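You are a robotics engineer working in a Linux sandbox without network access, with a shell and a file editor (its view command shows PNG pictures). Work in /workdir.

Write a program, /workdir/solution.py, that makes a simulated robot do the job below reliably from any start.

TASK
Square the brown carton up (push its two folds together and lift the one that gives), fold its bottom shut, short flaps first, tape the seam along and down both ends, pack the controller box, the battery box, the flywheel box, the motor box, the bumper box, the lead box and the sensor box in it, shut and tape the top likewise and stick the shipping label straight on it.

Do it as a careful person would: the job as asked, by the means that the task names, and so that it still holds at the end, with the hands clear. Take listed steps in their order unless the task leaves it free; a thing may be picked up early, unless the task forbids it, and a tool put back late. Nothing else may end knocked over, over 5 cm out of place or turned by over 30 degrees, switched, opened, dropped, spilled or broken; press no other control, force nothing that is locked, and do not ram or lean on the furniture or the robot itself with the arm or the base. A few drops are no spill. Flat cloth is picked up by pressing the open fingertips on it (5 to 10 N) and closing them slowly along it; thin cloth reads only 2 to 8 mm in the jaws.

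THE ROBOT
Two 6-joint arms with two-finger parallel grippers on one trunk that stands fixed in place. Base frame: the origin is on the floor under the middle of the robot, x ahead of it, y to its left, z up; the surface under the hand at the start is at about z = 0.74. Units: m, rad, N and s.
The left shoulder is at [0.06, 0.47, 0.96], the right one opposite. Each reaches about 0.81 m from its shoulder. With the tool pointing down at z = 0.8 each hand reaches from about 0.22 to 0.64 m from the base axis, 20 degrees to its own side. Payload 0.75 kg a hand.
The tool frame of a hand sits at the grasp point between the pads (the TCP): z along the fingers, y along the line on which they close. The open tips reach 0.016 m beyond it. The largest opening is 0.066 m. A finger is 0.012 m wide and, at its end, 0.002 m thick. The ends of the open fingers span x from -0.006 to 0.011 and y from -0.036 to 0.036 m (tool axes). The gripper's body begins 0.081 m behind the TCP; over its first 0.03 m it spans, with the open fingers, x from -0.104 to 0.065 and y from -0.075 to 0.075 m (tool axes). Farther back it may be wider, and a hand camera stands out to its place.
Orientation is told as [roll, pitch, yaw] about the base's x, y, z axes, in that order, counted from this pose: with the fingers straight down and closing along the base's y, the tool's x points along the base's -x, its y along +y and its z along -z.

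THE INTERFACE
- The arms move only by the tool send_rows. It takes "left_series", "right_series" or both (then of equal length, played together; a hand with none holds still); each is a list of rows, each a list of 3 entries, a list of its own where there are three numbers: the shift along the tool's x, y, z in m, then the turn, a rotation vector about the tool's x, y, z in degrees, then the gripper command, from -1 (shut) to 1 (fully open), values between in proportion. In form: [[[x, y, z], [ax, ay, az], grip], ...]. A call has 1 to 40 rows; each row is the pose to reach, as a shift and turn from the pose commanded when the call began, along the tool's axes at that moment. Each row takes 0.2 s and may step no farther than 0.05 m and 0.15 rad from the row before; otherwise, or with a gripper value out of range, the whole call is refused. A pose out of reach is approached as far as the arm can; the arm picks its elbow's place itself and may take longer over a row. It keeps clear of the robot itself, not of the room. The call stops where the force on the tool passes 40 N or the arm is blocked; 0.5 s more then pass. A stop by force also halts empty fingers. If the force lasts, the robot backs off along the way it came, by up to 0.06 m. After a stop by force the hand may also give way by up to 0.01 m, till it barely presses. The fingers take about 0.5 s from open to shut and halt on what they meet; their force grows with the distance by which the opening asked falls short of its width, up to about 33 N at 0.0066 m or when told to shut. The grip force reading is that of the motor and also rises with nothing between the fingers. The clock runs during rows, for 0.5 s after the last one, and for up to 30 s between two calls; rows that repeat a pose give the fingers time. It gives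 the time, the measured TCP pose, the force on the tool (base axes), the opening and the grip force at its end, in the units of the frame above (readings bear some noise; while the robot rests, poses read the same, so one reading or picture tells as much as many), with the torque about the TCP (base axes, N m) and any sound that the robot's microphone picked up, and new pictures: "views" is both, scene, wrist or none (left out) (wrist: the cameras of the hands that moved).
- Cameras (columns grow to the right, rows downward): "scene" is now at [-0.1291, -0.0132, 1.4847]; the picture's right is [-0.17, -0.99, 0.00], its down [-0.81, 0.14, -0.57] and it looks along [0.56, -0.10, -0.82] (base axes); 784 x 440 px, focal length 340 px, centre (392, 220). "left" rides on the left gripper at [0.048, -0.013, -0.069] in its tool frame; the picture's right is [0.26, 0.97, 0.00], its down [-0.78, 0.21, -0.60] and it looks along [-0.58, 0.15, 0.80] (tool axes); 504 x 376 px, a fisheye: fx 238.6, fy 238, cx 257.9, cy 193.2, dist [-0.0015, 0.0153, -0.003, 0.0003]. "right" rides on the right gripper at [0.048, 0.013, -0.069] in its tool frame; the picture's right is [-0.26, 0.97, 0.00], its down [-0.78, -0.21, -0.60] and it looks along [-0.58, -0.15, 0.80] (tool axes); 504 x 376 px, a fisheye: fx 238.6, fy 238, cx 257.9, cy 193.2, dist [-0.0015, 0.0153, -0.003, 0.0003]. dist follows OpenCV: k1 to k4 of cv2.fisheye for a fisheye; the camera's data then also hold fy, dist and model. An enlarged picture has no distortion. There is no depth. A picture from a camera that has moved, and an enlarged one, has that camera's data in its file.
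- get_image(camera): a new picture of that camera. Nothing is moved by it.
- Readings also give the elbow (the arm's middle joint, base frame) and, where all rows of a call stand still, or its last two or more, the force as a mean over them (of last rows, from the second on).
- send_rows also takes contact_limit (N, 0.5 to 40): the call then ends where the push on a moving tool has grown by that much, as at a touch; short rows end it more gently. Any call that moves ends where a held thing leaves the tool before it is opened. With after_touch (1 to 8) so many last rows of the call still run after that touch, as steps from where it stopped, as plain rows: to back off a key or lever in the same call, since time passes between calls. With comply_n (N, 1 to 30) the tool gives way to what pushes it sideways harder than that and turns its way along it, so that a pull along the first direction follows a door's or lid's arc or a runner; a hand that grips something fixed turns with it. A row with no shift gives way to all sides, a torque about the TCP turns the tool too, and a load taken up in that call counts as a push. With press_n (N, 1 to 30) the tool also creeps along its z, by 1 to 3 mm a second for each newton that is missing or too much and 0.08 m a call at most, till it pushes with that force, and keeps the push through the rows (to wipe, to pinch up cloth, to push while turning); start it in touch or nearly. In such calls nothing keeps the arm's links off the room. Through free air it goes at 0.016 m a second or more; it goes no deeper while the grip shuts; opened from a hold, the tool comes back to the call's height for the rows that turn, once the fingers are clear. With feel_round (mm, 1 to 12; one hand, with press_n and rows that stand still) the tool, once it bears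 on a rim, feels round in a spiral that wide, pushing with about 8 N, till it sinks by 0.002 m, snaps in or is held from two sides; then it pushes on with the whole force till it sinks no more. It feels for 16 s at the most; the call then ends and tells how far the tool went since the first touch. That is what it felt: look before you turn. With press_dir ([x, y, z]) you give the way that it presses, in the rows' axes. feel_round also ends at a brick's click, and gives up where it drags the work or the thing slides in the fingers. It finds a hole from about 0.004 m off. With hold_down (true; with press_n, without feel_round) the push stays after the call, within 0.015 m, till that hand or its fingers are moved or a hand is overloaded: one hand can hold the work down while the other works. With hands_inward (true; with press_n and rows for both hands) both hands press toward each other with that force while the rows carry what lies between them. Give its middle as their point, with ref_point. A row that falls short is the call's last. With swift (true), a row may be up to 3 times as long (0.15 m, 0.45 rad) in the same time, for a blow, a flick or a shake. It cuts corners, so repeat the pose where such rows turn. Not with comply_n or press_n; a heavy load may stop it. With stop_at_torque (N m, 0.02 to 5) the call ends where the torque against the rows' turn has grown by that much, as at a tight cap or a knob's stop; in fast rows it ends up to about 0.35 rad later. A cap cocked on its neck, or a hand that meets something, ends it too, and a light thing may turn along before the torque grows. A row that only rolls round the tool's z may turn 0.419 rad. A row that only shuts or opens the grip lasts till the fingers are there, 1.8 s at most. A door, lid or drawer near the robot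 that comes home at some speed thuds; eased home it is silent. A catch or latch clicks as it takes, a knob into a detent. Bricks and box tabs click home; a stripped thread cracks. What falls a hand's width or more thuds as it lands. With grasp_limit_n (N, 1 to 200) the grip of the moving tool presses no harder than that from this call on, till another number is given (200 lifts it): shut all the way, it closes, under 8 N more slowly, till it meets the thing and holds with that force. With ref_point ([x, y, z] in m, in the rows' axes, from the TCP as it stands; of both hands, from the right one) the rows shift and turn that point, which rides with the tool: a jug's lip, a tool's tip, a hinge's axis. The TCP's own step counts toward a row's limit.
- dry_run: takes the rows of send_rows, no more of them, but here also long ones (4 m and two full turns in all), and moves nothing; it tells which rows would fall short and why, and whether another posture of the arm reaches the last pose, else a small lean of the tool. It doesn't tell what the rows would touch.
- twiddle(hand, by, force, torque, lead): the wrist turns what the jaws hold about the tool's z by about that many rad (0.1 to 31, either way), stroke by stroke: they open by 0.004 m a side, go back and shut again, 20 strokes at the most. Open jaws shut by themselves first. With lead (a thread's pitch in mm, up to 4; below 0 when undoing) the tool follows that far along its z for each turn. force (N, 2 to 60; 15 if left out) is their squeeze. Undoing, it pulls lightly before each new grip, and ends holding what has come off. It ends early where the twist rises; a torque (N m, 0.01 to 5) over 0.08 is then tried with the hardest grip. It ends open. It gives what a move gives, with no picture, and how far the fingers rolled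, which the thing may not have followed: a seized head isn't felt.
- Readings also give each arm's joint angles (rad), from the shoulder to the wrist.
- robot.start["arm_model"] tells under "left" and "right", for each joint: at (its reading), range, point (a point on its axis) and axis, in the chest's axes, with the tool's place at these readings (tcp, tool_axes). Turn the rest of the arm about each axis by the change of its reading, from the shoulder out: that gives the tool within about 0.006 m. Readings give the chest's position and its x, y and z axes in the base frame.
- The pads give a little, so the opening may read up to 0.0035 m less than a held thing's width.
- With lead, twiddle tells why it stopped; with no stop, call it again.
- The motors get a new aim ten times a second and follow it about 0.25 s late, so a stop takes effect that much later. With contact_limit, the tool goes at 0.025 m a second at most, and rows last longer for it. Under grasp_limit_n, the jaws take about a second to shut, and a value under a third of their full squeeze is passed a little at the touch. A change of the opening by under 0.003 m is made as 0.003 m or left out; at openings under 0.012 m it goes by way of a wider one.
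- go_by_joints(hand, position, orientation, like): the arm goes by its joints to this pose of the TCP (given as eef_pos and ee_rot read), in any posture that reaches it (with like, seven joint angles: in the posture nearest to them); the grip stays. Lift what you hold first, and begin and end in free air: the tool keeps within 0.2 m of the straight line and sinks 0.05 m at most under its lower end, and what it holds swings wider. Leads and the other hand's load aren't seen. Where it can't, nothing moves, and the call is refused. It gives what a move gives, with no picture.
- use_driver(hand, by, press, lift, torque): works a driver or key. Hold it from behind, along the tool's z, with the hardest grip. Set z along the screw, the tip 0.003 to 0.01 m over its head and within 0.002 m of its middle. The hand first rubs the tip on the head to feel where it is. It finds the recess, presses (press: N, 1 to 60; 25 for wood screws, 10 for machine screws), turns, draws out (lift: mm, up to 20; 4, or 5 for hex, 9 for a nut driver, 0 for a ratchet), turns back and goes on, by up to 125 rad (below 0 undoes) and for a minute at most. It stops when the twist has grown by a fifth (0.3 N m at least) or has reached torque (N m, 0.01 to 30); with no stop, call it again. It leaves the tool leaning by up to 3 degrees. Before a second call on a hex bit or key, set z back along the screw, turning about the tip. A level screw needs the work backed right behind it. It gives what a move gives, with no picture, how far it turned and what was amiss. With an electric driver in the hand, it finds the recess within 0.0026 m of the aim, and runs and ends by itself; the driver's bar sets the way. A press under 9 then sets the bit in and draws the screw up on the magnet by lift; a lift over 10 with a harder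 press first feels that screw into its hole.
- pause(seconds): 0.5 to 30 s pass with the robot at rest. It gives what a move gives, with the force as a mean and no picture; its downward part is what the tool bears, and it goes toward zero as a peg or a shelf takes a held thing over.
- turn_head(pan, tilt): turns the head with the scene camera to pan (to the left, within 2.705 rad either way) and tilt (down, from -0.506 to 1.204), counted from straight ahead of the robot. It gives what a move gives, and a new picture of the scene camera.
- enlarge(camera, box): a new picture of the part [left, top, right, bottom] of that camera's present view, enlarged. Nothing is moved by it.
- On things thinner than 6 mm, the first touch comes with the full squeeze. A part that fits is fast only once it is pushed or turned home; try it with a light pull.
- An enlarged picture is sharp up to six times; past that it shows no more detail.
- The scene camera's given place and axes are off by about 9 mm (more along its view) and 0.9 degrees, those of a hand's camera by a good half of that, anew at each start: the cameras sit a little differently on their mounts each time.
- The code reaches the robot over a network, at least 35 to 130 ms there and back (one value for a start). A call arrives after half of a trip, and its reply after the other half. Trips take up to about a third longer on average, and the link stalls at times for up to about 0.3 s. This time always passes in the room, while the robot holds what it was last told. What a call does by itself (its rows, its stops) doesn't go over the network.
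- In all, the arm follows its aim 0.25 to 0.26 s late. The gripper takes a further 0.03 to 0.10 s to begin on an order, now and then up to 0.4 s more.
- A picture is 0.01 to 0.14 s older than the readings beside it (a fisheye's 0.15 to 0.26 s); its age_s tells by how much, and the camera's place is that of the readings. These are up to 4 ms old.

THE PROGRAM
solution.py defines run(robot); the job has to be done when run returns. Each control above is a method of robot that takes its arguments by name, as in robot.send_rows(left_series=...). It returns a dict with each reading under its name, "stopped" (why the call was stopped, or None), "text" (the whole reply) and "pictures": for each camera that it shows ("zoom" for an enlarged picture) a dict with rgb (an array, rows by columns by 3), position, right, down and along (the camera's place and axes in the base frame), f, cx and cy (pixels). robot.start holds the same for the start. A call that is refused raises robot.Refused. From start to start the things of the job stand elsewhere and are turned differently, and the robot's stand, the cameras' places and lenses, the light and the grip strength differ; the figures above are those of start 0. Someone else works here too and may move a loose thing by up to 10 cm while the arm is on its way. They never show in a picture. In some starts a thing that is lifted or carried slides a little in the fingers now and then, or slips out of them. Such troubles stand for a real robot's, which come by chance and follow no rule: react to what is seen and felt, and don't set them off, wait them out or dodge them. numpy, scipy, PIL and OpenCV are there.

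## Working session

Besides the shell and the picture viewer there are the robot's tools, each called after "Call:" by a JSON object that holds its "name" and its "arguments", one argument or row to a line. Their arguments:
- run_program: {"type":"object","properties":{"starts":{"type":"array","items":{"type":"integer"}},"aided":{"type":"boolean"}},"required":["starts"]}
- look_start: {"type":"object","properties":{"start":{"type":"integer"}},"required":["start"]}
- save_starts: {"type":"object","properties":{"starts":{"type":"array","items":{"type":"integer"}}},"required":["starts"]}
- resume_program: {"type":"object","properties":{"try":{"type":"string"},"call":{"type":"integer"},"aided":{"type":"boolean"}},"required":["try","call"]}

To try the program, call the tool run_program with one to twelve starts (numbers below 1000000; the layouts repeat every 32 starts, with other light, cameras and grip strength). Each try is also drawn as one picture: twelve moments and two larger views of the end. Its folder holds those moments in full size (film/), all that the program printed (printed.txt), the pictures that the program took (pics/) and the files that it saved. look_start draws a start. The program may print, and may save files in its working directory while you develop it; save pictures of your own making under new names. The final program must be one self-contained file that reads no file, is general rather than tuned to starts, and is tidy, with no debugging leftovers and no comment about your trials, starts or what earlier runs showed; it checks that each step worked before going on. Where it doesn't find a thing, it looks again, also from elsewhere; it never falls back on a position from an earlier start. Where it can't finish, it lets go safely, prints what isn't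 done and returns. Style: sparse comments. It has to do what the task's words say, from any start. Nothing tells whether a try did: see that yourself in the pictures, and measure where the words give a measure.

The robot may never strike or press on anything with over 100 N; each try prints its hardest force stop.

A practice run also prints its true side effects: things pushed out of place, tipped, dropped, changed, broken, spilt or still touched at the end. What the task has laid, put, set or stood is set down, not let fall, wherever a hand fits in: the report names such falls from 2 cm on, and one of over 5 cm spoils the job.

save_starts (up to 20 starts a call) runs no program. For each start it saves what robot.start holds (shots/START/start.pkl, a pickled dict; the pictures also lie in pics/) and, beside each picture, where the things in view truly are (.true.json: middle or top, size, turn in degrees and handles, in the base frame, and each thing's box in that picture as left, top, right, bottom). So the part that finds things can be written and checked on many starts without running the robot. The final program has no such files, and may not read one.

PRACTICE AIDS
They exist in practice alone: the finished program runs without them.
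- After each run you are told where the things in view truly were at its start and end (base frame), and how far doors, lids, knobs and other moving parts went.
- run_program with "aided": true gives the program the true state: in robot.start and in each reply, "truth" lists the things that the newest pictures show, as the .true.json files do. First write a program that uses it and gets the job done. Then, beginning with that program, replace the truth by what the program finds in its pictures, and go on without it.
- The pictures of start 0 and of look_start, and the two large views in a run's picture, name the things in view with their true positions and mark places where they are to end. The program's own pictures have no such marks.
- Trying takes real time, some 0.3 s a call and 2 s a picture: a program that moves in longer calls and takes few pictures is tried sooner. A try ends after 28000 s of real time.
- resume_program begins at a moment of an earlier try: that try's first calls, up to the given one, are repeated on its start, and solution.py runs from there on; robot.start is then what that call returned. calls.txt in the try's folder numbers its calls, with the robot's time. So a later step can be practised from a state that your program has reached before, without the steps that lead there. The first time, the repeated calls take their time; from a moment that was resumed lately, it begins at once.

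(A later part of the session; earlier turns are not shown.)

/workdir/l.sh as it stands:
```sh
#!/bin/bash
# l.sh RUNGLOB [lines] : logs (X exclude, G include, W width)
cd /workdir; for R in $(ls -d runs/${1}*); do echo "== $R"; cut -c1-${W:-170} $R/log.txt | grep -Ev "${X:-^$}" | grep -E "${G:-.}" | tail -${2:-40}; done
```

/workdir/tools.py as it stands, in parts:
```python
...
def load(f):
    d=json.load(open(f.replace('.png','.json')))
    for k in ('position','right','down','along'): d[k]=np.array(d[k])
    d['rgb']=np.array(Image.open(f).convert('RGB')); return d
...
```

```bash
cd /workdir && sed -n 1,380p src/job2.py
```

```text
    # -------------------------------------------------------------- erecting the carton

    def see_tube(self, shears):
        """Looks at the lying carton; True if it is where it was."""
        (centre, yaw, _), shape = self.tube, functools.partial(tube, far=self.far)
        view = self.eyes.scene(on_table(centre + 0.04 * heading(yaw), yaw, (0.56, 0.4, 0.2)).corners())
        shear, found, turned, share = view.find_card(shape, shears, centre, yaw)
        if len(shears) > 1 and shear > 2:
            shear, found, turned, share = view.find_card(shape, shear + np.arange(-9, 10, 3), found, turned)
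        cmp_tube(self.rig, found, turned, shear, share)  #D
        if share < 0.35:
            raise Failed("the carton is not to be seen")
        self.tube = found, turned, shear
        reach = 0.17 * np.cos(rad(shear))
        self.things["flat"] = on_table(found + reach / 2 * heading(turned), turned, (0.244 + abs(reach), 0.273, 0.008 + 0.17 * np.sin(rad(shear))))
        return norm(found - centre) < 0.006 and abs(turned - yaw) < 3

    def slide_flat(self):
        rig = self.rig
        for _ in range(5):
            centre, yaw, _ = self.tube
            self.flat = centre + 0.085 * heading(yaw), yaw
            way = self.flat_way()
            off = way[-1][0] - self.flat[0]
            if abs(off[0]) < 0.015 and -0.03 < off[1] < 0.007 and abs(way[-1][1] - yaw) < 4:
                return
            plans, goals = rig.agree(lambda h, *how: sliding(h, way, *how), [()], list(itertools.product((-10, 0, 10, 20, 30), (0, 180))),
                                     lambda lean, twist: 0.004 * abs(lean), ("flat",))
            paths = {h: sliding(h, way, *plans[h]) for h in HANDS}
            rig.enter(goals, 0.04)
            if self.see_tube((2,)):
                rig.both(lambda h: paths[h][1])
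                rig.both(lambda h: paths[h][2:], shift=0.008, turn=0.04)
                self.tube = way[-1][0] - 0.085 * heading(way[-1][1]), way[-1][1], 2
            rig.rest(*HANDS)
            self.see_tube((2,))
        raise Failed("the flat carton cannot be brought to its place")

    def touch_table(self, poses):
        """Sets both hands down on the table; the heights at which they stop correct the arms' own."""
        rig = self.rig
        rig.both(lambda h: poses[h].moved(0.014 * EZ), shift=0.01)
        rig.settle(*HANDS)
        for h in HANDS:
            for depth in np.arange(-0.008, 0.02, 0.003):
                rig.move(**{h: poses[h].moved(-depth * EZ)}, shift=0.004)
                if rig.lag(h)[2] < -0.004:
                    error = rig.pose(h).tip[2] - 0.011 * abs(poses[h].R[2, 0]) - TABLE
                    log("touch", h, round(error * 1000, 1), rig.lag(h), rig.force(h))  #D
                    rig.arm[h].base = rig.arm[h].base - error * EZ
                    break
        rig.both(lambda h: poses[h].moved(0.006 * EZ))

    def open_flat(self, fold, u, force):
        rig = self.rig
        self.touch_table({h: at_fold(h, fold, u, -0.022) for h in HANDS})
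        rig.both(lambda h: [at_fold(h, fold, u, squeeze, lift) for squeeze, lift in ((-0.012, 0), (0.008, 0), (0.012, 0.022))], shift=0.004)
        for squeeze in np.arange(0.018, 0.09, 0.006):
            if not rig.both(lambda h: at_fold(h, fold, u, squeeze, 0.022), shift=0.004):
                return False
            apart = (rig.pose("right").tip - rig.pose("left").tip) @ u
            log(f"  squeeze {squeeze:.3f} apart {apart:.4f} F {rig.force('left') @ u:.0f} {rig.force('right') @ u:.0f} z {rig.pose('left').tip[2] - TABLE:.4f} {rig.pose('right').tip[2] - TABLE:.4f}", truth_of(rig, "back wall"))  #D
            if (rig.force("right") - rig.force("left")) @ u > 2 * force or apart < 0.4:
                break
        return True

    def square(self):
        """Pushes the folds together, raises the one that gives, and bends the tube past square so that it stays."""
        rig = self.rig
        self.tube = self.flat[0] - 0.085 * heading(self.flat[1]), self.flat[1], 2
        for force in (24, 28, 24, 31, 21, 28, 0):
            self.see_tube((2, 20, 35, 50, 70, 90))
            if self.tube[2] < 10:
                self.slide_flat()
            centre, yaw, shear = self.tube
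            if shear > 84:
                return
            u = heading(yaw)
            fold, first = centre - 0.12 * u, max(shear, 30)

            def path(h, slide):
                start = at_fold(h, fold, u, -0.022) if shear < 10 else at_corner(h, fold, u, shear).moved(SIDE[h] * 0.02 * u)
                bend = [at_corner(h, fold + slide * u, u, angle) for angle in range(100, 141, 10) if h == "right"]
                return [start.moved(0.05 * EZ), start.moved(0.004 * EZ)] + raising(h, fold, u, first, slide) + bend

            plans, goals = rig.agree(path, [(slide,) for slide in np.arange(0, 0.21, 0.03)], ignore=("flat", "table"),
                                     cost=lambda slide: 3 * abs((centre + slide * u)[1] + 0.06))
            paths, foot = {h: path(h, *plans[h]) for h in HANDS}, fold + plans["left"][0] * u
            rig.enter(goals, SHUT)
            if not self.see_tube((shear,)):
                continue
            if self.open_flat(fold, u, force) if shear < 10 else rig.both(lambda h: paths[h][1], shift=0.01):
                rig.both(lambda h: paths[h][2:10], shift=0.008)
                tr(rig, "back wall")  #D
                rig.move(right=at_corner("right", foot, u, 97), shift=0.005)
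                stop = rig.aim("left")
                rig.move(left=[stop.moved(0.002 * EZ - 0.03 * u), stop.moved(0.06 * EZ - 0.06 * u), stop.moved(0.2 * EZ - 0.16 * u)], shift=0.01)
                rig.move(right=paths["right"][10:], shift=0.008)
                rig.pause(5)
                tr(rig, "back wall"); rep(rig, "bent", "right")  #D
                rig.move(right=[at_corner("right", foot, u, angle).moved((0.008 + (130 - angle) * 0.0003) * EZ) for angle in range(130, 79, -10)], shift=0.01)
                self.tube = foot + 0.12 * u, yaw, 90
            rig.both(lambda h: [rig.pose(h).moved(SIDE[h] * 0.02 * u + up * EZ) for up in (0.01, 0.08)])
            self.things["flat"] = on_table(self.tube[0], yaw, (0.3, 0.273, 0.18 if self.tube[2] > 10 else 0.012))
            rig.rest(*HANDS)
        raise Failed("the carton will not stay square")

    def see_carton(self, *states):
        """Looks at the standing carton, whose flaps are in one of the states; True if it is where it was."""
        was = self.carton
        view = self.eyes.scene(Block(was.at(), 0, (0.42, 0.56, 0.3)).corners())
        angles, centre, axis, share = view.find_card(was.shape, states or [was.angles], was.centre, was.axis)
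        cmp_carton(self.rig, centre, axis, angles, share)  #D
        if share < 0.3:
            raise Failed("the carton is not to be seen")
        self.place(Carton(centre, axis, was.rim, angles))
        return norm(centre - was.centre) < 0.007 and abs(axis - was.axis) < 3

    def see_flaps(self):
        """Looks at how far the upper flaps are folded; gives the near one's angle."""
        self.see_carton(*((short, near, short, far) for short, near, far in (
            (0, 0, 0), (45, 0, 0), (70, 5, 5), (90, 0, 0), (87, 0, 50), (87, 50, 50), (87, 70, 70), (90, 90, 90))))
        return self.carton.angles[1]

    def place(self, carton):
        self.things.pop("flat", None)
        self.carton, self.things["carton"] = carton, carton.block()

    def stand_up(self, rim=ON_FLAPS):
        """Takes the lying carton by its near short flaps and stands it up, with these on top."""
        rig, (at, axis) = self.rig, STATIONS["stand"]
        goal = Carton((max(at[0], self.edges[0] + 0.09), at[1]), axis, rim)
        ways = list(itertools.product((15, 22, 29, 36), (90, 82, 74, 66)))
        for _ in range(4):
            self.see_tube((self.tube[2],))
            plans, goals = rig.agree(lambda h, *how: sum(standing_up(h, *self.tube, self.far, goal, *how), []), ways,
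                                     cost=lambda pitch, most: 0.004 * pitch - 0.015 * (most - 90), ignore=("flat",))
            paths = {h: standing_up(h, *self.tube, self.far, goal, *plans[h]) for h in HANDS}
            rig.enter(goals, 0.055)
            if not self.see_tube((self.tube[2],)):
                continue
            rig.both(lambda h: paths[h][0][1])
            rig.settle(*HANDS)
            if rig.both(lambda h: paths[h][0][2], shift=0.01):
                rig.grip(3, left=SHUT, right=SHUT)
            rep(rig, "pinch")  #D
            if all(0.0012 < rig.width(h) < 0.006 for h in HANDS):
                rig.both(lambda h: paths[h][1], shift=0.012)
                rep(rig, "stood")  #D
                rig.grip(2, left=0.045, right=0.045)
                rig.both(lambda h: paths[h][2], shift=0.012)
                self.place(goal)
                rig.rest(*HANDS)
                self.see_carton()
                return
            rig.grip(2, left=0.055, right=0.055)
            rig.both(lambda h: paths[h][0][0], shift=0.012)
            rig.rest(*HANDS)
        raise Failed("the carton cannot be stood up")

    def drag(self, at, axis, within=0.012):
        """Slides the carton along by its near long flap."""
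        rig = self.rig
        for _ in range(5):
            self.see_carton()
            carton = self.carton
            if norm((carton.centre - at)[:2]) < within and abs(carton.axis - axis) < 250 * within:
                return
            how, q = rig.choose("right", lambda *how: dragging(carton, at, axis, *how), ignore=("carton",),
                                options=itertools.product((-30, -15, 0, 15, 30), (-30, -15, 0, 15, 30), (1, -1)),
                                cost=lambda first, last, flip: 0.003 * (abs(first) + abs(last)) + 0.02 * abs(first - last))
            above, pinch, *way, clear = dragging(carton, at, axis, *how)
            rig.enter({"right": q}, above.gap)
            if not self.see_carton():
                continue
            rig.settle("right")
            if rig.move(right=pinch, shift=0.01):
                rig.grip(3, right=SHUT)
            log("drag", how); rep(rig, "pinch", "right")  #D
            if 0.0012 < rig.width("right") < 0.006:
                rig.move(right=way, shift=0.008, turn=0.04)
                self.place(Carton(at, axis, carton.rim, carton.angles))
                above = clear
            rig.grip(2, right=above.gap)
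            rig.move(right=above, shift=0.012)
            rig.rest("right")
        raise Failed("the carton cannot be brought to its place")

    # -------------------------------------------------------------- flaps

    def approach(self, build, own, cost=None):
        """Brings both hands to the start of their paths on the carton; gives each hand's option."""
        for _ in range(4):
            self.see_carton()
            plans, goals = self.rig.agree(lambda h, *how: build(h, self.carton, *how), [()], own, cost, ("carton",))
            self.rig.enter(goals, SHUT)
            if self.see_carton():
                return plans
        raise Failed("the carton does not stay in its place")

    def crease_short_flaps(self, most):
        """Bends the empty carton's short flaps far inward, so that they spring back to level."""
        rig = self.rig

        def path(h, carton, steep):
            return ([short_flap(h, carton, 0, steep, off=0.045)] + [short_flap(h, carton, a, steep) for a in np.linspace(0, most, 16)])

        plans = self.approach(path, [(-5,), (0,), (5,)], lambda steep: 0.01 * abs(steep))
        paths = {h: path(h, self.carton, *plans[h]) for h in HANDS}
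        rig.both(lambda h: paths[h][0])
        rig.settle(*HANDS)
        if rig.both(lambda h: paths[h][1:], shift=0.008):
            rig.pause(14)
        rep(rig, "creased"); tr(rig, "bottom flap")  #D
        rig.both(lambda h: paths[h][-2:7:-1] + [short_flap(h, self.carton, 45, *plans[h], reach=0.08, off=0.07)], shift=0.012)
        self.place(Carton(self.carton.centre, self.carton.axis, ON_FLAPS, (87, 0, 87, 0)))
        rig.rest(*HANDS)

    def turn_flaps(self, plans, first, last):
        """Folds long flaps, with each soft arm led ahead by as much as it trails; False if one jams."""
        rig, carton = self.rig, self.carton
        for angle in np.linspace(first, last, 1 + int(round((last - first) / 9))):
            inward = {h: long_flap(h, carton, angle, *how, off=-1).p - long_flap(h, carton, angle, *how, off=0).p for h, how in plans.items()}
            lead = {h: max(rig.lag(h) @ inward[h], 0) for h in plans}
            log(f"  flap {angle:.0f} lead", {h: round(k * 1000) for h, k in lead.items()}, truth_of(rig, "front top flap" if carton.rim == UPRIGHT else "front bottom flap"), truth_of(rig, "back top flap" if carton.rim == UPRIGHT else "back bottom flap"))  #D
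            if max(lead.values()) > 0.033 or not rig.move(**{h: long_flap(h, carton, angle, *plans[h], off=-lead[h]) for h in plans}, shift=0.006):
                return False
        return True

    def let_go(self):
        """Takes both hands off the flaps, up and outward."""
        rig = self.rig
        rig.both(lambda h: [rig.pose(h).moved(k * (0.5 * EZ - rig.pose(h).R[:, 2])) for k in (0.005, 0.07)], shift=0.01)
        rig.rest(*HANDS)
        return False

    def fold_long_flaps(self):
        """Shuts both long flaps and leaves the left hand on them; False if they jam."""
        rig = self.rig

        def path(h, carton, *how):
            return ([long_flap(h, carton, 0, *how, off=0.045)] + [long_flap(h, carton, a, *how, off=-0.02) for a in range(0, 91, 15)]
                    + [straddling(carton, 0.01)] * (h == "left"))

        plans = self.approach(path, list(itertools.product((0, 15, 30, 45, 60), (41, 49))), lambda skew, lean: 0.004 * skew)
        rig.both(lambda h: long_flap(h, self.carton, 0, *plans[h], off=0.02))
        rig.settle(*HANDS)
        return self.hold_shut(plans) if self.turn_flaps(plans, 0, 90) else self.let_go()

    def hold_shut(self, plans):
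        """The left hand takes over both long flaps, and the right one leaves."""
        rig = self.rig
        rep(rig, "long"); tr(rig, "flap")  #D
        rig.pause(6)
        rig.move(left=[long_flap("left", self.carton, 90, *plans["left"], off=0.005), straddling(self.carton, 0.01)], shift=0.008)
        rig.bear("left", straddling(self.carton), 12)
        heights = [rig.pose(h).tip[2] - self.carton.at()[2] for h in HANDS]
        rig.move(right=[long_flap("right", self.carton, 90, *plans["right"], off=k) for k in (0.012, 0.09)])
        self.place(Carton(self.carton.centre, self.carton.axis, self.carton.rim, CLOSED))
        rig.rest("right")
        rep(rig, "hold", "left")  #D
        log("heights", np.round(heights, 3))  #D
        self.see_carton()
        return max(heights) < 0.019 and rig.pose("left").tip[2] < self.carton.at()[2] + 0.019 or self.let_go()

    def close_bottom(self):
        for most in (154, 160, 165):
            if self.see_flaps() < 30:
                self.drag(*STATIONS["stand"], 0.05)
                self.crease_short_flaps(most)
                self.drag(*self.taping_station("bottom"))
            if self.fold_long_flaps():
                return
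        raise Failed("the bottom flaps will not shut")

    # -------------------------------------------------------------- tape

    def see_gun(self):
        view = self.eyes.scene(on_table(self.gun[0] + 0.08 * heading(self.gun[1]), 0, (0.5, 0.5, 0.06)).corners())
        was = self.gun
        if not self.note_gun(view):
            self.rig.rest("right")
            if not self.note_gun(self.eyes.scene(cuboid((0.22, 0.8), (-0.75, 0.1), (TABLE, TABLE + 0.08)))):
                raise Failed("the tape gun is not to be seen")
            return False
        cmp_gun(self.rig, *self.gun, 1)  #D
        return norm(self.gun[0] - was[0]) < 0.008 and abs(self.gun[1] - was[1]) < 5

    def can_tape(self, carton):
        rig, arm = self.rig, self.rig.arm["right"]
        self.things["carton"] = block = carton.block()
        if any(block.gap(thing) < 0.02 for name, thing in self.things.items() if name in ("handle", "roll", "feeder")):
            return False
        scores = [rig.rate("left", [straddling(carton)] + making_way(carton), ("carton", "right"))]
        arm.carry(*GUN_LOAD)
        scores += [rig.rate("right", half(carton, 8), ("carton", "handle", "roll", "left"), [wrist])
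                   for half, wrist in ((first_half, 1), (second_half, 0))]
        arm.carry()
        return min(score for score, _ in scores) > 1.65 and bool(self.gun_ways())

    def taping_station(self, name):
        """The place nearest to the usual one where the carton can be taped, with the gun and the feeder where they are."""
        self.see_gun()
        (at, axis), offs = STATIONS[name], cuboid(range(-2, 5), range(-2, 7), range(-2, 4))
        cartons = (Carton(at + 0.013 * off, axis + 3 * off[2], self.carton.rim, CLOSED) for off in sorted(offs, key=norm))
        found = next(filter(self.can_tape, cartons), None)
        self.place(self.carton)
        if found is None:
            raise Failed("there is no room for taping the carton")
        log("station", found.centre, found.axis)  #D
        return found.centre, found.axis

    def holds_gun(self):
        return 0.017 < self.rig.width("right") < 0.032

    def gun_ways(self):
        return self.rig.ranked("right", lambda raised: gun_path(*self.gun, raised), [(0,), (10,), (20,), (30,)],
                               lambda raised: 0.002 * raised, ("handle", "roll", "table", "left"))

    def take_gun(self):
        rig = self.rig
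        for _ in range(6):
            self.see_gun()
            ways = self.gun_ways()
            if not ways:
                break
            (raised,), q = ways[0]
            rig.enter({"right": q}, 0.056)
            centre, yaw = self.gun
            if not self.see_gun():
                continue
            start, above, _, grasp, lifted = gun_path(centre, yaw, raised)
            rig.move(right=above)
            rig.settle("right")
            if rig.move(right=grasp, shift=0.008):
                rig.grip(3, right=SHUT)
            rep(rig, "gun", "right")  #D
            if self.holds_gun():
                self.gun_home, self.gun_width = self.gun_home or (centre, yaw), rig.width("right")
                rig.arm["right"].carry(*GUN_LOAD)
                rig.move(right=lifted.moved(gap=SHUT), shift=0.012)
                if self.holds_gun():
                    del self.things["handle"], self.things["roll"]
                    return
                self.hand_is_empty("right")
            else:
                rig.move(right=[grasp, start])
        raise Failed("the tape gun cannot be taken up")

    def hand_is_empty(self, h):
        self.rig.arm[h].carry()
        self.rig.grip(2, **{h: OPEN})
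        self.rig.rest(h)

    def put_gun(self):
        """Lays the gun back where it was taken from; if it has slipped out, takes it up again first."""
        rig = self.rig
        for _ in range(4):
            if not self.holds_gun():
                self.hand_is_empty("right")
                self.take_gun()
            (raised,), q = rig.choose("right", lambda raised: gun_path(*self.gun_home, raised)[::-1], [(0,), (10,), (20,), (30,)],
                                      lambda raised: 0.002 * raised, ("table", "left"))
            start, above, near, grasp, _ = gun_path(*self.gun_home, raised)
            rig.travel("right", q, pace=0.7)
            rig.move(right=near.moved(gap=SHUT), shift=0.012)
            rig.settle("right")
            if self.holds_gun():
                rig.move(right=grasp.moved(0.001 * EZ, SHUT), shift=0.004)
                rig.arm["right"].carry()
                rig.grip(2, right=SHUT)
                rig.grip(3, right=grasp.gap)
                rig.move(right=[above, start], shift=0.012)
                self.gun, self.gun_home = self.gun_home, None
                self.see_gun()
                rig.rest("right")
                return
        raise Failed("the tape gun cannot be laid back")
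```

```bash
cd /workdir && sed -n 380,704p src/job2.py
```

```text
    def roll_along(self, poses):
        rig = self.rig
        for pose in poses:
            moved = rig.move(right=pose, shift=0.005, turn=0.03)
            rep_roller(self)  #D
            if not (moved and self.holds_gun()):
                return False
        return True

    def roller_height(self):
        pose = self.rig.pose("right")
        return (pose.p + pose.R @ in_hand(ROLLER) - self.carton.at())[2]

    def roll_on(self, force):
        """Lays the tape from the right wall to the middle of the seam."""
        rig = self.rig
        path = first_half(self.carton, force)
        rig.travel("right", rig.arm["right"].postures(path[:1])[1, 0], pace=0.7)
        rig.settle("right")
        if not self.roll_along(path[1:7]):
            return False
        twisted = np.clip(12 * (rig.width("right") - self.gun_width), 0, 0.015)
        for more in (0, 0.012, 0.024):
            path = first_half(self.carton, force, twisted + more)
            rig.move(right=path[7], shift=0.005)
            rig.settle("right", within=0.003, tries=2)
            if not self.roll_along(path[8:9]):
                return False
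            if self.roller_height() > 0:
                return self.roll_along(path[9:10])
            rig.move(right=path[5:7], shift=0.005)
        return False

    def roll_off(self, force):
        """Turns the wrist over and lays the rest of the tape."""
        rig, path = self.rig, second_half(self.carton, force)
        if not (rig.swivel("right", rig.arm["right"].postures(path[:1])[0, 0]) and self.roll_along(path[1:5])):
            return False
        for more in (0, 0.012, 0.024):
            path = second_half(self.carton, force, more)
            if not self.roll_along(path[5:7]):
                return False
            if self.roller_height() < 0:
                return self.roll_along(path[7:])
        return False

    def roll_tape(self, force):
        """One strip over the seam and both ends, while the left hand holds the carton."""
        rig = self.rig
        rig.bear("left", straddling(self.carton), 23)
        rep(rig, "hold", "left")  #D
        if not self.roll_on(force):
            return False
        rig.move(left=making_way(self.carton), shift=0.01)
        rig.bear("left", steadying(self.carton), 20)
        rep(rig, "steady", "left")  #D
        rig.move(right=first_half(self.carton, force)[-1], shift=0.008)
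        self.see_carton()
        return self.roll_off(force)

    def taped(self):
        """Whether tape is to be seen along the whole seam and down both ends."""
        if self.see_flaps() < 90:
            return False
        carton = self.carton
        ends = {h: np.array([carton.at(-0.124 * SIDE[h], 0, -down) for down in (0.02, 0.034)]) for h in HANDS}
        view = self.eyes.scene(Block(carton.at(), 0, (0.4, 0.4, 0.16)).corners())
        seam = view.stripe(np.array([carton.at(along) for along in np.linspace(-0.108, 0.108, 12)]), carton.out(LEFT), carton.out(NEAR))
        left = view.stripe(ends["left"], EZ, carton.out(NEAR))
        right = self.eyes.peer("right", ends["right"][0], carton.out(LEFT) - 0.8 * EZ).stripe(ends["right"], EZ, carton.out(NEAR))
        self.rig.rest("right")
        log("taped", seam.round(2), left.round(2), right.round(2))  #D
        return seam.min() > 0.15 and min(*left, *right) > 0.085

    def hold_again(self):
        """Puts the left hand back on flaps that a faulty strip keeps shut."""
        rig = self.rig
        for _ in range(4):
            path = [straddling(self.carton, 0.06), straddling(self.carton, 0.01)]
            rig.enter({"left": rig.choose("left", lambda: path + making_way(self.carton), [()], ignore=("carton",))[1]}, OPEN)
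            if self.see_carton() and self.can_tape(self.carton):
                rig.move(left=path[1], shift=0.01)
                rig.bear("left", straddling(self.carton), 12)
                return
        raise Failed("the carton is out of place for more tape")

    def tape(self, shut):
        """Tapes the flaps that the left hand holds, and once more if the strip is faulty."""
        rig = self.rig
        for force in (8, 10, 8, 11):
            self.take_gun()
            self.roll_tape(force)
            self.put_gun()
            rig.withdraw("left")
            rig.rest("left")
            if self.taped():
                return
            self.hold_again() if self.carton.angles == CLOSED else shut()
        raise Failed("the tape does not cover the seam and both ends")

    def tape_bottom(self):
        self.tape(self.close_bottom)

    def tape_top(self):
        self.tape(self.close_top)

    # -------------------------------------------------------------- packing

    def lay_down(self):
        """Lays the carton on its side, with its open top toward the robot."""
        rig, (at, axis) = self.rig, STATIONS["turn"]
        plans = self.approach(lambda h, carton, *how: sum(laying_down(h, carton, at, axis, *how), []),
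                              list(itertools.product((50, 56), (-90, 90), (-30, -15, 0))), lambda lean, twist, first: -0.01 * lean)
        paths = {h: laying_down(h, self.carton, at, axis, *plans[h]) for h in HANDS}
        rig.both(lambda h: paths[h][0])
        rig.settle(*HANDS)
        rig.both(lambda h: paths[h][1], shift=0.005)
        rep(rig, "squeezed"); log(norm(rig.pose("left").tip - rig.pose("right").tip))  #D
        rig.both(lambda h: paths[h][2], shift=0.004, turn=0.04)
        rig.pause(2)
        rep(rig, "hang"); log(norm(rig.pose("left").tip - rig.pose("right").tip)); snap(self, key="inside")  #D
        rig.both(lambda h: paths[h][3], shift=0.006)
        del self.things["carton"]
        self.tube, self.far = (vec(*at[:2], TABLE) + 0.015 * heading(axis + 90), axis - 180, 90), 0.056
        self.things["flat"] = on_table(at, axis, (0.248, 0.273, 0.178))
        rig.rest(*HANDS)

    def turn_over(self):
        self.stand_up(UPRIGHT)
        self.drag(*STATIONS["pack"])

    def stow(self, name, how, level):
        """Sets the box in the left hand down in the carton; False if it was lost on the way."""
        rig, size = self.rig, self.things[name].size
        for _ in range(4):
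            spot = Block((*self.carton.at(STACKS[STACK_OF[name]][0])[:2], level + size[2] / 2), self.carton.axis, size)
            path = stowing(self.carton, spot, how[1], how[3])
            _, q = rig.choose("left", lambda: path, [()], ignore=("carton", "table", "right", *BOXES))
            rig.travel("left", q, pace=0.8)
            if self.see_carton():
                break
        snap(self, self.carton.at(), 0.2, None)  #D
        holds = rig.width("left") > size[1] - 0.008
        if holds:
            rig.settle("left")
            rig.move(left=[pose.moved(gap=SHUT) for pose in path[1:-1]], shift=0.01)
            rig.settle("left")
            rep(rig, "over", "left")  #D
            rig.move(left=path[-1].moved(-0.002 * EZ, SHUT), shift=0.004)
            rep(rig, "down", "left")  #D
            holds = rig.width("left") > size[1] - 0.008
            rig.arm["left"].carry()
            rig.grip(2, left=path[-1].gap)
            rig.move(left=path[-2::-1], shift=0.015)
        rig.arm["left"].carry()
        self.things[name] = spot
        box, share = self.eyes.hand("left").find_box(name, spot.centre, level)
        cmp_box(rig, name, box, share, "in"); cmp_box(rig, name, spot, 1, "put")  #D
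        return holds

    def pack(self):
        levels = [FLOOR] * 3
        self.rig.rest("right")
        for name in BOXES:
            for _ in range(6):
                found = self.packing_grasps(name, self.things[name])
                log("pack", name, found and found[0][0])  #D
                if not found:
                    self.restage(name)
                elif self.take("left", name, *found[0]) and self.stow(name, found[0][0], levels[STACK_OF[name]]):
                    levels[STACK_OF[name]] = self.things[name].top
                    break
            else:
                raise Failed(f"the {name} box cannot be packed")
        self.rig.rest("left")
        for name in BOXES:
            del self.things[name]

    def restage(self, name):
        """Moves a box to where it can be taken in the way that its stack needs."""
        size, room = self.things[name].size, [on_table(self.carton.centre, self.carton.axis, BODY + (0.12, 0.12, 0))]
        spots = (spot for spot in self.parking(name, room) if self.packing_grasps(name, on_table(*spot, size)))
        if not self.shift_box("left", name, list(itertools.islice(spots, 30))):
            raise Failed(f"the {name} box is out of reach")

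    def fold_top(self):
        """With the boxes under them the short flaps cannot be creased flat, so the right hand wedges both down."""
        rig = self.rig

        def first(h, carton):
            return pinning(carton) if h == "left" else wedging(carton)

        def path(h, carton, *how):
            return (first(h, carton) + changing_flaps(h, carton, *how) + [long_flap(h, carton, a, *how, off=-0.02) for a in range(0, 91, 15)]
                    + [straddling(carton, 0.01)] * (h == "left"))

        plans = self.approach(path, list(itertools.product((15, 30, 45, 60), (41, 49))), lambda skew, lean: 0.004 * skew)
        short = {h: first(h, self.carton) for h in HANDS}
        rig.both(lambda h: short[h][0])
        rig.settle(*HANDS)
        if not (rig.both(lambda h: short[h][1:-2], shift=0.008) and rig.move(right=short["right"][-2:], shift=0.004)) or rig.lag("right")[2] < -0.016:
            return self.let_go()
        rep(rig, "wedge"); snap(self, self.carton.at(), 0.2, "top flap")  #D
        far, near = ({h: plans[h]} for h in HANDS)
        rig.move(left=changing_flaps("left", self.carton, *plans["left"]), shift=0.012)
        if not self.turn_flaps(far, 0, 56):
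            return self.let_go()
        rep(rig, "far"); snap(self, self.carton.at(), 0.2, "top flap")  #D
        rig.move(right=changing_flaps("right", self.carton, *plans["right"]), shift=0.012)
        return self.hold_shut(plans) if self.turn_flaps(far, 63, 90) and self.turn_flaps(near, 0, 90) else self.let_go()

    def close_top(self):
        for _ in range(4):
            if self.see_flaps() < 30:
                self.drag(*self.taping_station("top"))
            if self.fold_long_flaps() if min(self.carton.angles[::2]) > 80 else self.fold_top():
                return
        raise Failed("the top flaps will not shut")

    # -------------------------------------------------------------- label

    def see_label(self):
        was = self.label
        if was and self.note_label(self.eyes.scene(on_table(was[0], 0, (0.4, 0.4, 0.08)).corners())):
            return norm(self.label[0] - was[0]) < 0.006 and abs(self.label[1] - was[1]) < 4
        self.rig.rest("right")
        if not self.note_label(self.eyes.scene(cuboid((0.3, 0.85), (-0.7, 0.1), (TABLE, TABLE + 0.08)))):
            raise Failed("the label is not to be seen")
        return False

    def peel_label(self):
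        rig = self.rig
        for _ in range(4):
            self.see_label()
            how, q = rig.choose("right", lambda *how: peeling(*self.label, *how), itertools.product((15, 22, 30, 38), (1, -1)),
                                lambda pitch, roll: 0.005 * pitch, ("feeder",))
            path = peeling(*self.label, *how)
            rig.enter({"right": q}, path[0].gap)
            if not self.see_label():
                continue
            rig.move(right=path[1], shift=0.01)
            rig.settle("right")
            if rig.move(right=path[2], shift=0.005):
                rig.grip(3, right=SHUT)
                log("peel", how); rep(rig, "pinch", "right")  #D
                rig.move(right=path[3:], shift=0.005)
                rig.arm["right"].carry(LABEL_LOAD)
                return
            rig.move(right=path[1::-1], shift=0.01)
        raise Failed("the label cannot be taken off its feeder")

    def sight_label(self, profile):
        spot = self.carton.at(0, LABEL_OFF)
        found = self.eyes.scene(Block(spot + 0.03 * EZ, 0, (0.2, 0.3, 0.06)).corners()).find_label_over(spot, self.carton.axis, profile)
        cmp_label(self, *found)  #D
        return found

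    def bring_label(self):
        """The right hand brings the label over the carton, and the left one waits beside it."""
        rig = self.rig
        for _ in range(4):
            self.see_carton()
            carton = self.carton
            how, q = rig.choose("right", lambda *how: sum(labelling(carton.at(0, LABEL_OFF), carton.axis, *how), []),
                                itertools.product((28, 32, 36), (1, -1)), lambda pitch, roll: 0.01 * pitch, ("carton", "left"))
            rig.travel("right", q, pace=0.6)
            waiting = [dabbing(carton, 0.12, 0.05), dabbing(carton, 0.05), dabbing(carton, -0.05)]
            rig.enter({"left": rig.choose("left", lambda: waiting, [()], ignore=("carton", "right"))[1]}, waiting[0].gap)
            if self.see_carton():
                self.place(carton)
                return how
            rig.rest("left")
        raise Failed("the carton does not stay in its place")

    def lay_label(self, pitch, roll):
        """Lines the label up by eye and lays it down; gives the hand's way out, or None if it has no label."""
        rig = self.rig
        goal = spot, axis = self.carton.at(0, LABEL_OFF), self.carton.axis
        for _ in range(4):
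            lay, away = labelling(spot, axis, pitch, roll)
            rig.move(right=lay[1], shift=0.006)
            rig.settle("right")
            centre, yaw, share = self.sight_label(label_profile(pitch, pitch + 13, 0.016))
            if share < 0.3:
                rig.move(right=lay[0])
                return None
            if norm(centre - goal[0]) < 0.003 and abs(yaw - goal[1]) < 2:
                break
            spot, axis = goal[0] + rot_z(rad(goal[1] - yaw)) @ (spot - centre), axis + goal[1] - yaw
        rig.move(right=lay[2:], shift=0.004)
        return away

    def dab(self, along, gap=0.034):
        rig = self.rig
        rig.move(left=[rig.aim("left").moved(0.01 * EZ), dabbing(self.carton, along, 0.01, gap)], shift=0.008)
        rig.bear("left", dabbing(self.carton, along, 0, gap), 11)

    def stick_label(self):
        rig, away = self.rig, None
        for _ in range(3):
            self.peel_label()
            away = self.lay_label(*self.bring_label())
            rig.arm["right"].carry()
            if away:
                break
            rig.rest(*HANDS)
        else:
            raise Failed("the label does not come off its feeder")
        rig.move(left=dabbing(self.carton, 0.045, 0.02), shift=0.01)
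        for along in (0.045, 0.018, -0.006):
            self.dab(along)
        rig.grip(3, right=away[0].gap)
        rig.move(right=away, shift=0.004)
        rig.rest("right")
        for along in (-0.02, -0.035, -0.05):
            self.dab(along, 0.02)
        for along in np.linspace(-0.048, 0.048, 6):
            self.dab(along, 0.054)
        rig.withdraw("left")
        rig.rest("left")
        self.see_carton()
        centre, yaw, share = self.sight_label([(-0.057, 0), (0.057, 0)])
        if share < 0.6 or abs(yaw - self.carton.axis) > 6:
            raise Failed("the label does not lie flat and straight on the carton")
```

```bash
cd /workdir && cat src/dev.py && cat plan1.py
```

```text
# ---- dev helpers
import json, pickle, traceback, re
np.set_printoptions(precision=3, suppress=True, linewidth=170)
def log(*a):
    with open("log.txt", "a") as f: print(*a, file=f)
STATE = None
class Counter:
    def __init__(self, robot, n=0): self.r, self.n, self.start, self.Refused, self.truth = robot, n, robot.start, robot.Refused, {}; self.note(robot.start)
    def note(self, r):
        for t in r.get("truth", []): self.truth[t["name"]] = t
    def __getattr__(self, name):
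        if name.startswith("__"): raise AttributeError(name)
        f = getattr(self.r, name)
        def call(**k):
            self.n += 1
            try: r = f(**k)
            except self.Refused as e:
                self.n -= 1; log(f"   #{self.n} {name} REFUSED {str(e)[:200]}"); raise
            self.note(r)
            if r.get("stopped"): log(f"   #{self.n} {name} STOP {r['stopped'][:120]}")
            for line in r.get("text", "").split("\n"):
                if line.strip() and "allow a turn" not in line and "stops so far" not in line and "rip" not in line.replace("grip", "") and not line.startswith(("t:", "left_", "right_", "chest", "head", "truth")) and "png" not in line and name not in ("enlarge", "get_image") and not (r.get("stopped") and r["stopped"][:20] in line): log(f"   #{self.n} {name}: {line[:200]}")
            return r
        return call
def rep(g, tag, *hands):
    for h in hands or HANDS:
        a, b = g.pose(h), g.aim(h)
        log(f"{tag} #{g.robot.n} t={g.last['t']:.0f} {h[0]} tip{a.tip} e{((a.tip-b.tip)*1000).round(0)} r{np.degrees(logm(a.R@b.R.T)).round(0)} F{g.force(h).round(0)} w{g.width(h)*1000:.1f}")
def tr(g, key="carton"):
    out = []
    for t in g.robot.truth.values():
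        if key in t["name"]:
            n = t["name"].replace("brown carton ", "").replace(" flap", "").replace("bottom", "b").replace("top", "t")
            if "now" in t: out.append(f"{n}={t['now']:.0f}")
            elif "inside" not in n: out.append(f"{n}:{t.get('top', t.get('centre'))} y{t.get('yaw')} t{t.get('tilt')}")
    log("   T", "; ".join(sorted(out)))
def cmp_box(g, name, box, share, tag):
    t = g.robot.truth.get(name + " box")
    if box is None or t is None: log("   see", name, "none" if box is None else box.centre, round(share, 2), tag)
    elif tag is not False or share < 0.7: log("   see", name, {True: "near", False: "far"}.get(tag, tag), ((box.centre - t["centre"]) * 1000).round(), f"yaw {wrap(box.yaw - t['yaw'], 90):.0f} share {share:.2f}")
def cmp_grasp(g, h, name, box, how):
    t = g.robot.truth.get(name + " box"); a = g.pose(h)
    if t: log("   grasp", name, h, how, "finger-truth y", round((a.p - t["centre"]) @ a.R[:, 1] * 1000), "box", ((box.centre - t["centre"]) * 1000).round(), "lag", (g.lag(h) * 1000).round(), "w", round((g.width(h) - across(box, how[0])) * 1000, 1))
def cmp_all(j):
    T = j.rig.robot.truth
    if not T: return
    out = [f"{k[:3]}{((j.things[k].centre - T[k + ' box']['centre'])[:2] * 1000).round()}{wrap(j.things[k].yaw - T[k + ' box']['yaw'], 90):.0f}" for k in BOXES if k + " box" in T]
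    t = T.get("red tape gun")
    if t and j.gun: out.append(f"gun{((j.gun[0] - t['handles'][0])[:2] * 1000).round()}{j.gun[1] - t['yaw']:.0f}")
    t = T.get("shipping label")
    if t: out.append(f"label{((j.label[0] - t['centre'])[:2] * 1000).round()}{j.label[1] - t['yaw']:.0f}" if j.label else "NO LABEL")
    log("survey", " ".join(out), np.round(j.edges, 2))
def truth_of(g, name, key="now"):
    t = g.robot.truth.get("brown carton " + name)
    return None if t is None else t.get(key)
def cmp_tube(g, centre, yaw, shear, share):
    t = g.robot.truth.get("brown carton inside"); e = ""
    if t:
        u = heading(t["yaw"]); e = ((centre - vec(*t["top"][:2], TABLE) - 0.045 * np.cross(EZ, u)) * 1000).round()[:2], round(yaw - t["yaw"]), truth_of(g, "right wall"), truth_of(g, "left wall")
    log("   tube", centre[:2], round(yaw), "shear", shear, f"share {share:.2f} err", *e)
def cmp_carton(g, centre, axis, angles, share):
    T = g.robot.truth; t = T.get("brown carton inside"); e = ""
    if t: e = ((centre - vec(*t["top"][:2], TABLE)) * 1000).round()[:2], round(wrap(axis - t["yaw"], 180)), "tilt", t.get("tilt"), " ".join(f"{k.split()[2][0]}{k.split()[3][0]}{v['now']:.0f}" for k, v in sorted(T.items()) if "now" in v and abs(v["now"]) > 1.5)
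    log("   carton", centre[:2], round(axis), angles, f"share {share:.2f} err", *e)
def cmp_gun(g, centre, yaw, share):
    t = g.robot.truth.get("red tape gun")
    log("   gun", f"share {share:.2f}", t and (((centre - t["handles"][0]) * 1000).round()[:2], round(yaw - t["yaw"])))
def cmp_label(j, centre, yaw, share):
    t = j.rig.robot.truth.get("shipping label"); c = j.carton; e = ""
    loc = lambda p: ((p - c.at(0, LABEL_OFF)) @ np.array([c.out(LEFT), c.out(NEAR)]).T * 1000).round()
    k = j.rig.robot.truth.get("brown carton inside")
    if t and k: e = "true", loc(np.array(t["centre"]) - k["top"] + c.centre), round(wrap(t["yaw"] + 90 - k["yaw"], 180), 1), "tilt", t.get("tilt"), t["foot_top_z"]
    log("   label", loc(centre), f"{yaw - c.axis:.1f} share {share:.2f}", *e)
def rep_roller(j):
    g, c = j.rig, j.carton; A = g.arm["right"]; axes = np.array([c.out(LEFT), c.out(NEAR), EZ])
    at = lambda P: (axes @ (P.p + P.R @ A.point - c.at()) * 1000).round()
    k = g.robot.truth.get("red tape gun"); tru = ""
    if k:
        t = axes[0]; o, m = np.array(k["handles"][0]), np.array(k["centre"]); d = m - o
        psi = np.arctan2(-d[2], -d @ t) + np.arctan2(0.0175, 0.0935); ug = -(t * np.cos(psi) + EZ * np.sin(psi))
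        tru = f"true{(axes @ (m + 0.1385 * ug - 0.0485 * np.cross(axes[1], ug) - c.at()) * 1000).round()} psi{np.degrees(psi):.0f}"
    n = g.heard; g.heard = ""
    log(f"  #{g.robot.n} aim{at(g.aim('right'))} read{at(g.pose('right'))} {tru} F{(axes @ g.force('right')).round()} w{g.width('right') * 1000:.1f}", "rip" * n.count("rip,") , re.findall("heard[^\n]*", n))
def freeze(o, memo):
    if isinstance(o, Counter): return ("__robot__",)
    if type(o).__name__ in globals() and type(o).__module__ == __name__:
        if id(o) in memo: return ("__ref__", id(o))
        memo[id(o)] = 1
        return ("__obj__", type(o).__name__, id(o), freeze(o.__dict__, memo))
    if isinstance(o, dict):
        if id(o) in memo: return ("__ref__", id(o))
        memo[id(o)] = o
        return ("__dict__", id(o), {k: (v * 0 if k == "rgb" else {} if k == "pictures" else freeze(v, memo)) for k, v in o.items()})
    if isinstance(o, (list, tuple)): return ("__seq__", type(o), [freeze(v, memo) for v in o])
    return o
def thaw(o, memo, robot):
    if not isinstance(o, tuple): return o
    if o[0] == "__robot__": return robot
    if o[0] == "__ref__": return memo[o[1]]
    if o[0] == "__seq__": return o[1](thaw(v, memo, robot) for v in o[2])
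    if o[0] == "__dict__":
        d = memo[o[1]] = {}; d.update({k: thaw(v, memo, robot) for k, v in o[2].items()}); return d
    x = memo[o[2]] = object.__new__(globals()[o[1]]); x.__dict__ = thaw(o[3], memo, robot); return x
def ck(j, name):
    import zlib
    r = j.rig.robot; open(f"{name}.ck", "wb").write(zlib.compress(pickle.dumps((r.n, name, r.truth, freeze(j, {}))))); log(f"CK {name} #{r.n} t={j.rig.last['t']:.0f}")
def snap(j, P=(0.4, -0.05, 0.85), r=0.2, key="carton"):
    j.eyes.scene(Block(P, 0, (r, 2 * r, r)).corners())
    if key: tr(j.rig, key)
def dev_run(robot, steps):
    import zlib
    robot = Counter(robot)
    if STATE:
        robot.n, name, robot.truth, st = pickle.loads(zlib.decompress(STATE)); robot.note(robot.start); j = thaw(st, {}, robot)
        if name in steps: steps = steps[steps.index(name) + 1:]
    else: j = Job(robot)
    try:
        for s in steps:
            if s == STOP: break
            (getattr(j, s) if hasattr(j, s) else lambda: globals()[s](j))(); ck(j, s)
        log("DONE")
    except Exception:
        import sys; e = sys.exc_info(); log(f"FAIL #{robot.n}", ">".join(f"{f.name}:{f.lineno}" for f in traceback.extract_tb(e[2])[1:]), repr(e[1]))
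STOP = None
# offline planning check of clear() with true positions
exec(open('tools.py').read()); exec(compile(open('src/paths.py').read(),'src/paths.py','exec')); exec(compile(open('src/job.py').read()+open('src/job2.py').read(),'job','exec'))
import types,time
log=lambda *a: None
EDG=[[0.23, 0.5], [0.23, 0.44], [0.25, 0.51], [0.25, 0.55], [0.23, 0.5], [0.22, 0.5], [0.29, 0.61], [0.29, 0.59], [0.23, 0.42], [0.22, 0.65], [0.26, 0.45], [0.23, 0.53], [0.26, 0.55], [0.29, 0.56], [0.23, 0.5], [0.25, 0.55]]
def world(n):
    T=things(n); j=Job(types.SimpleNamespace(start=pickle.load(open(f'shots/{n}/start.pkl','rb')))); g=j.rig; g.last=dict(g.last)
    for h in HANDS: g.last[h+'_joint angles']=np.insert(REST,2,0); g.arm[h].lose(REST)
    g.rest=lambda *a: None; j.survey=lambda: None; j.edges=EDG[n]
    t=T['brown carton inside']; u=heading(t['yaw']); j.flat=(vec(*t['top'][:2],TABLE)+.085*u+.045*np.cross(EZ,u),t['yaw']); j.things['flat']=on_table(*j.flat,(.41,.273,.012))
    for k in BOXES:
        if k+' box' in T: t=T[k+' box']; j.things[k]=Block(t['centre'],t['yaw'],t['size'])
        else: j.things[k]=on_table(vec(.6,-.1,0),30,BOXES[k][0])
    t=T.get('red tape gun')
    if t: c=vec(*t['handles'][0][:2],TABLE); j.note_gun(types.SimpleNamespace(find_gun=lambda:(c,t['yaw'],1)))
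    elif not j.note_gun(View(g.robot.start['pictures']['scene'])): j.note_gun(types.SimpleNamespace(find_gun=lambda:(vec(.38,-.44,TABLE),0,1)))
    t=T.get('shipping label',dict(centre=(.68,-.33),yaw=-90)); j.note_label(types.SimpleNamespace(find_label=lambda k:(vec(*t['centre'][:2],TABLE),t['yaw'],1)))
    return j
if __name__=='__main__':
  ims=[]
  for n in range(16):
    j=world(n); out=[]; t0=time.time(); im=np.full((240,420,3),255,np.uint8)
    def poly(b,c,th=1): P=b.corners()[[0,2,6,4]]; cv2.polylines(im,[np.int32(np.c_[(.68-P[:,1])*400,(.75-P[:,0])*400])],True,c,th)
    for k in BOXES: poly(j.things[k],(180,180,180))
    j.take=lambda h,name,how,q: out.append(f'{name[:3]}{h[0]}{how}') or True
    j.put=lambda h,name,spot,*a: j.things.__setitem__(name,spot)
    try: j.clear()
    except Failed as e: out.append('FAIL')
    print(n,' '.join(out).replace(', ',','),round(time.time()-t0))
    for b in j.work_room(): poly(b,(200,150,80))
    for k in BOXES: poly(j.things[k],(0,0,255),2)
    poly(Block((j.edges[0]+.3,j.edges[1]-.64,0),0,(.6,1.28,0)),(0,150,0)); ims.append(im)
  sheet(ims,4,420)
```

```bash
cd /workdir && ls runs/091_start3/pics | grep png | awk -F_ '$1>236' | head -20 | tr '\n' ' '; G='aim|gun|hold' ./l.sh 091_start3 200 | sed -n 2,40p | cut -c1-150; python3 - <<'E'
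import json
for t in json.load(open([f for f in __import__('glob').glob('shots/0/pics/*scene*.true.json')+__import__('glob').glob('shots/0/*scene*.true.json')][0])):
    if 'gun' in str(t): print(t)
E
```

```text
237_zoom.png 240_zoom.png 251_zoom.png 252_zoom.png 256_zoom.png 276_zoom.png 277_zoom.png 282_zoom.png 318_zoom.png 347_zoom.png 352_zoom.png 353_zoom.png 355_right.png 360_zoom.png 364_zoom.png 368_zoom.png 402_zoom.png 432_zoom.png 437_zoom.png 438_zoom.png survey con[4. 2.]-0 bat[5. 2.]-0 fly[4. 1.]0 mot[5. 2.]1 bum[5. 1.]-1 lea[6. 3.]-1 sen[5. 2.]-2 gun[8. 7.]0 label[6. 3.]-1 [0.24 0.55]
survey con[5. 1.]1 bat[5. 2.]-0 fly[4. 1.]0 mot[4. 1.]-2 bum[5. 1.]-1 lea[6. 3.]-1 sen[5. 1.]-0 gun[8. 5.]1 label[6. 3.]-2 [0.24 0.55]
   gun share 1.00 (array([8., 6.]), 0)
hold #237 t=529 l tip[ 0.344 -0.086  0.936] e[ 2. -0.  2.] r[-0. -1. -0.] F[ 2. -0. 14.] w65.7
   gun share 1.00 (array([8., 5.]), 1)
   gun share 1.00 (array([8., 7.]), 0)
gun #249 t=541 r tip[ 0.389 -0.426  0.752] e[-2. -2. -1.] r[-0.  0. -1.] F[-3. -1.  3.] w22.0
hold #255 t=548 l tip[ 0.343 -0.083  0.936] e[-1. -1.  2.] r[-0. -1. -0.] F[ 2. -3. 23.] w65.9
  #260 aim[-158.    0.  -40.] read[-160.    2.  -44.] true[-162.    6.  -47.] psi132 F[ 1.  1. -4.] w21.8  []
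  #261 aim[-138.    0.  -40.] read[-140.    1.  -46.] true[-142.    6.  -48.] psi134 F[-4. -4. -5.] w21.8  []
  #262 aim[-127.   -0.  -40.] read[-123.    1.  -44.] true[-139.    5.  -65.] psi129 F[-8. -4. -5.] w23.6  []
  #263 aim[-127.   -0.   -4.] read[-121.    3.  -10.] true[-138.    5.  -32.] psi128 F[-3.  1. -7.] w23.6  []
  #264 aim[-142.   -0.   14.] read[-144.    1.    9.] true[-160.    6.   -9.] psi124 F[ 0. -1. -6.] w23.2  []
  #265 aim[-128.   -0.   28.] read[-128.    3.   22.] true[-136.    4.   14.] psi119 F[-4. -3. -2.] w22.3  []
  #268 aim[-104.   -0.    5.] read[-94.  -5.  16.] true[-92.   5.  14.] psi119 F[-2. -0.  9.] w22.1  ['heard: rip']
  #269 aim[-20.   0.   5.] read[-17.  -3.  16.] true[-12.   9.  16.] psi103 F[-2. -4. 10.] w22.3 ripriprip ['heard: rip, rip, rip, rip']
  #279 aim[-40.   0.  16.] read[-41.   1.  20.] true[-39.  12.  17.] psi61 F[ 1. -2.  0.] w22.1  []
  #280 aim[-40.   0.   5.] read[-46.   1.   9.] true[-62.  13.  17.] psi53 F[ 2. -1.  9.] w22.9  ['heard: rip']
  #282 aim[116.   0.   5.] read[114.   4.  -0.] true[95. 14. 17.] psi38 F[-3.  3. -1.] w23.2  ['heard: snapt: 611.6']
  #283 aim[138.   0.  22.] read[140.   2.  22.] true[139.  11.  19.] psi38 F[-4.  3. -6.] w21.8  []
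  #284 aim[156.   0.   8.] read[157.   3.   8.] true[157.  11.   5.] psi32 F[-5.  3. -4.] w21.8  []
  #285 aim[152.  -0. -14.] read[153.   4. -15.] true[151.  11. -15.] psi28 F[ 1. -1. -3.] w21.8  []
  #286 aim[125.   0. -12.] read[118.   3. -14.] true[141.  11. -46.] psi38 F[ 8. -3. -4.] w24.3  []
  #287 aim[125.   0. -50.] read[117.   2. -51.] true[141.  11. -84.] psi38 F[ 3. -1. -3.] w24.5  []
  #288 aim[160.   0. -45.] read[162.   3. -47.] true[188.  13. -76.] psi44 F[-4.  4. -3.] w24.5  []
  #289 aim[180.  -0.  -0.] read[181.   2.  -3.] true[214.  12. -25.] psi57 F[ 0. -0. -6.] w24.5  []
  #290 aim[150.  -0. 100.] read[152.   3.  97.] true[188.  13.  84.] psi72 F[ 1.  0. -6.] w24.3  []
   gun share 1.00 (array([7., 8.]), 1)
   gun share 1.00 (array([7., 7.]), 1)
   gun share 1.00 (array([7., 7.]), 1)
gun #329 t=708 r tip[ 0.4   -0.419  0.753] e[ 1. -1.  1.] r[ 0. -0. -0.] F[-2. -1.  2.] w22.1
hold #335 t=714 l tip[ 0.343 -0.085  0.935] e[-1. -1.  1.] r[ 0. -1. -1.] F[ 1. -2. 23.] w65.3
  #340 aim[-158.   -0.  -40.] read[-159.   -0.  -40.] true[-163.    3.  -39.] psi133 F[ 0. -0. -2.] w21.8  []
  #341 aim[-138.   -0.  -40.] read[-138.   -1.  -43.] true[-143.    1.  -43.] psi135 F[-4. -4. -6.] w21.8  []
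  #342 aim[-124.   -0.  -40.] read[-117.   -2.  -41.] true[-139.    1.  -65.] psi128 F[-9. -3. -4.] w24.3  ['heard: rip']
  #343 aim[-124.   -0.   -4.] read[-116.    0.   -7.] true[-138.    0.  -31.] psi127 F[-5.  0. -7.] w24.3  []
  #344 aim[-142.   -0.   14.] read[-144.   -0.   12.] true[-163.    3.   -6.] psi124 F[ 0. -1. -6.] w23.6  []
  #345 aim[-128.   -0.   28.] read[-127.   -1.   25.] true[-141.    0.   14.] psi118 F[-4. -4. -2.] w22.9  []
  #348 aim[-98.  -0.   2.] read[-87.  -7.  14.] true[-84.   1.  15.] psi120 F[-2.  1.  9.] w22.3  []
```

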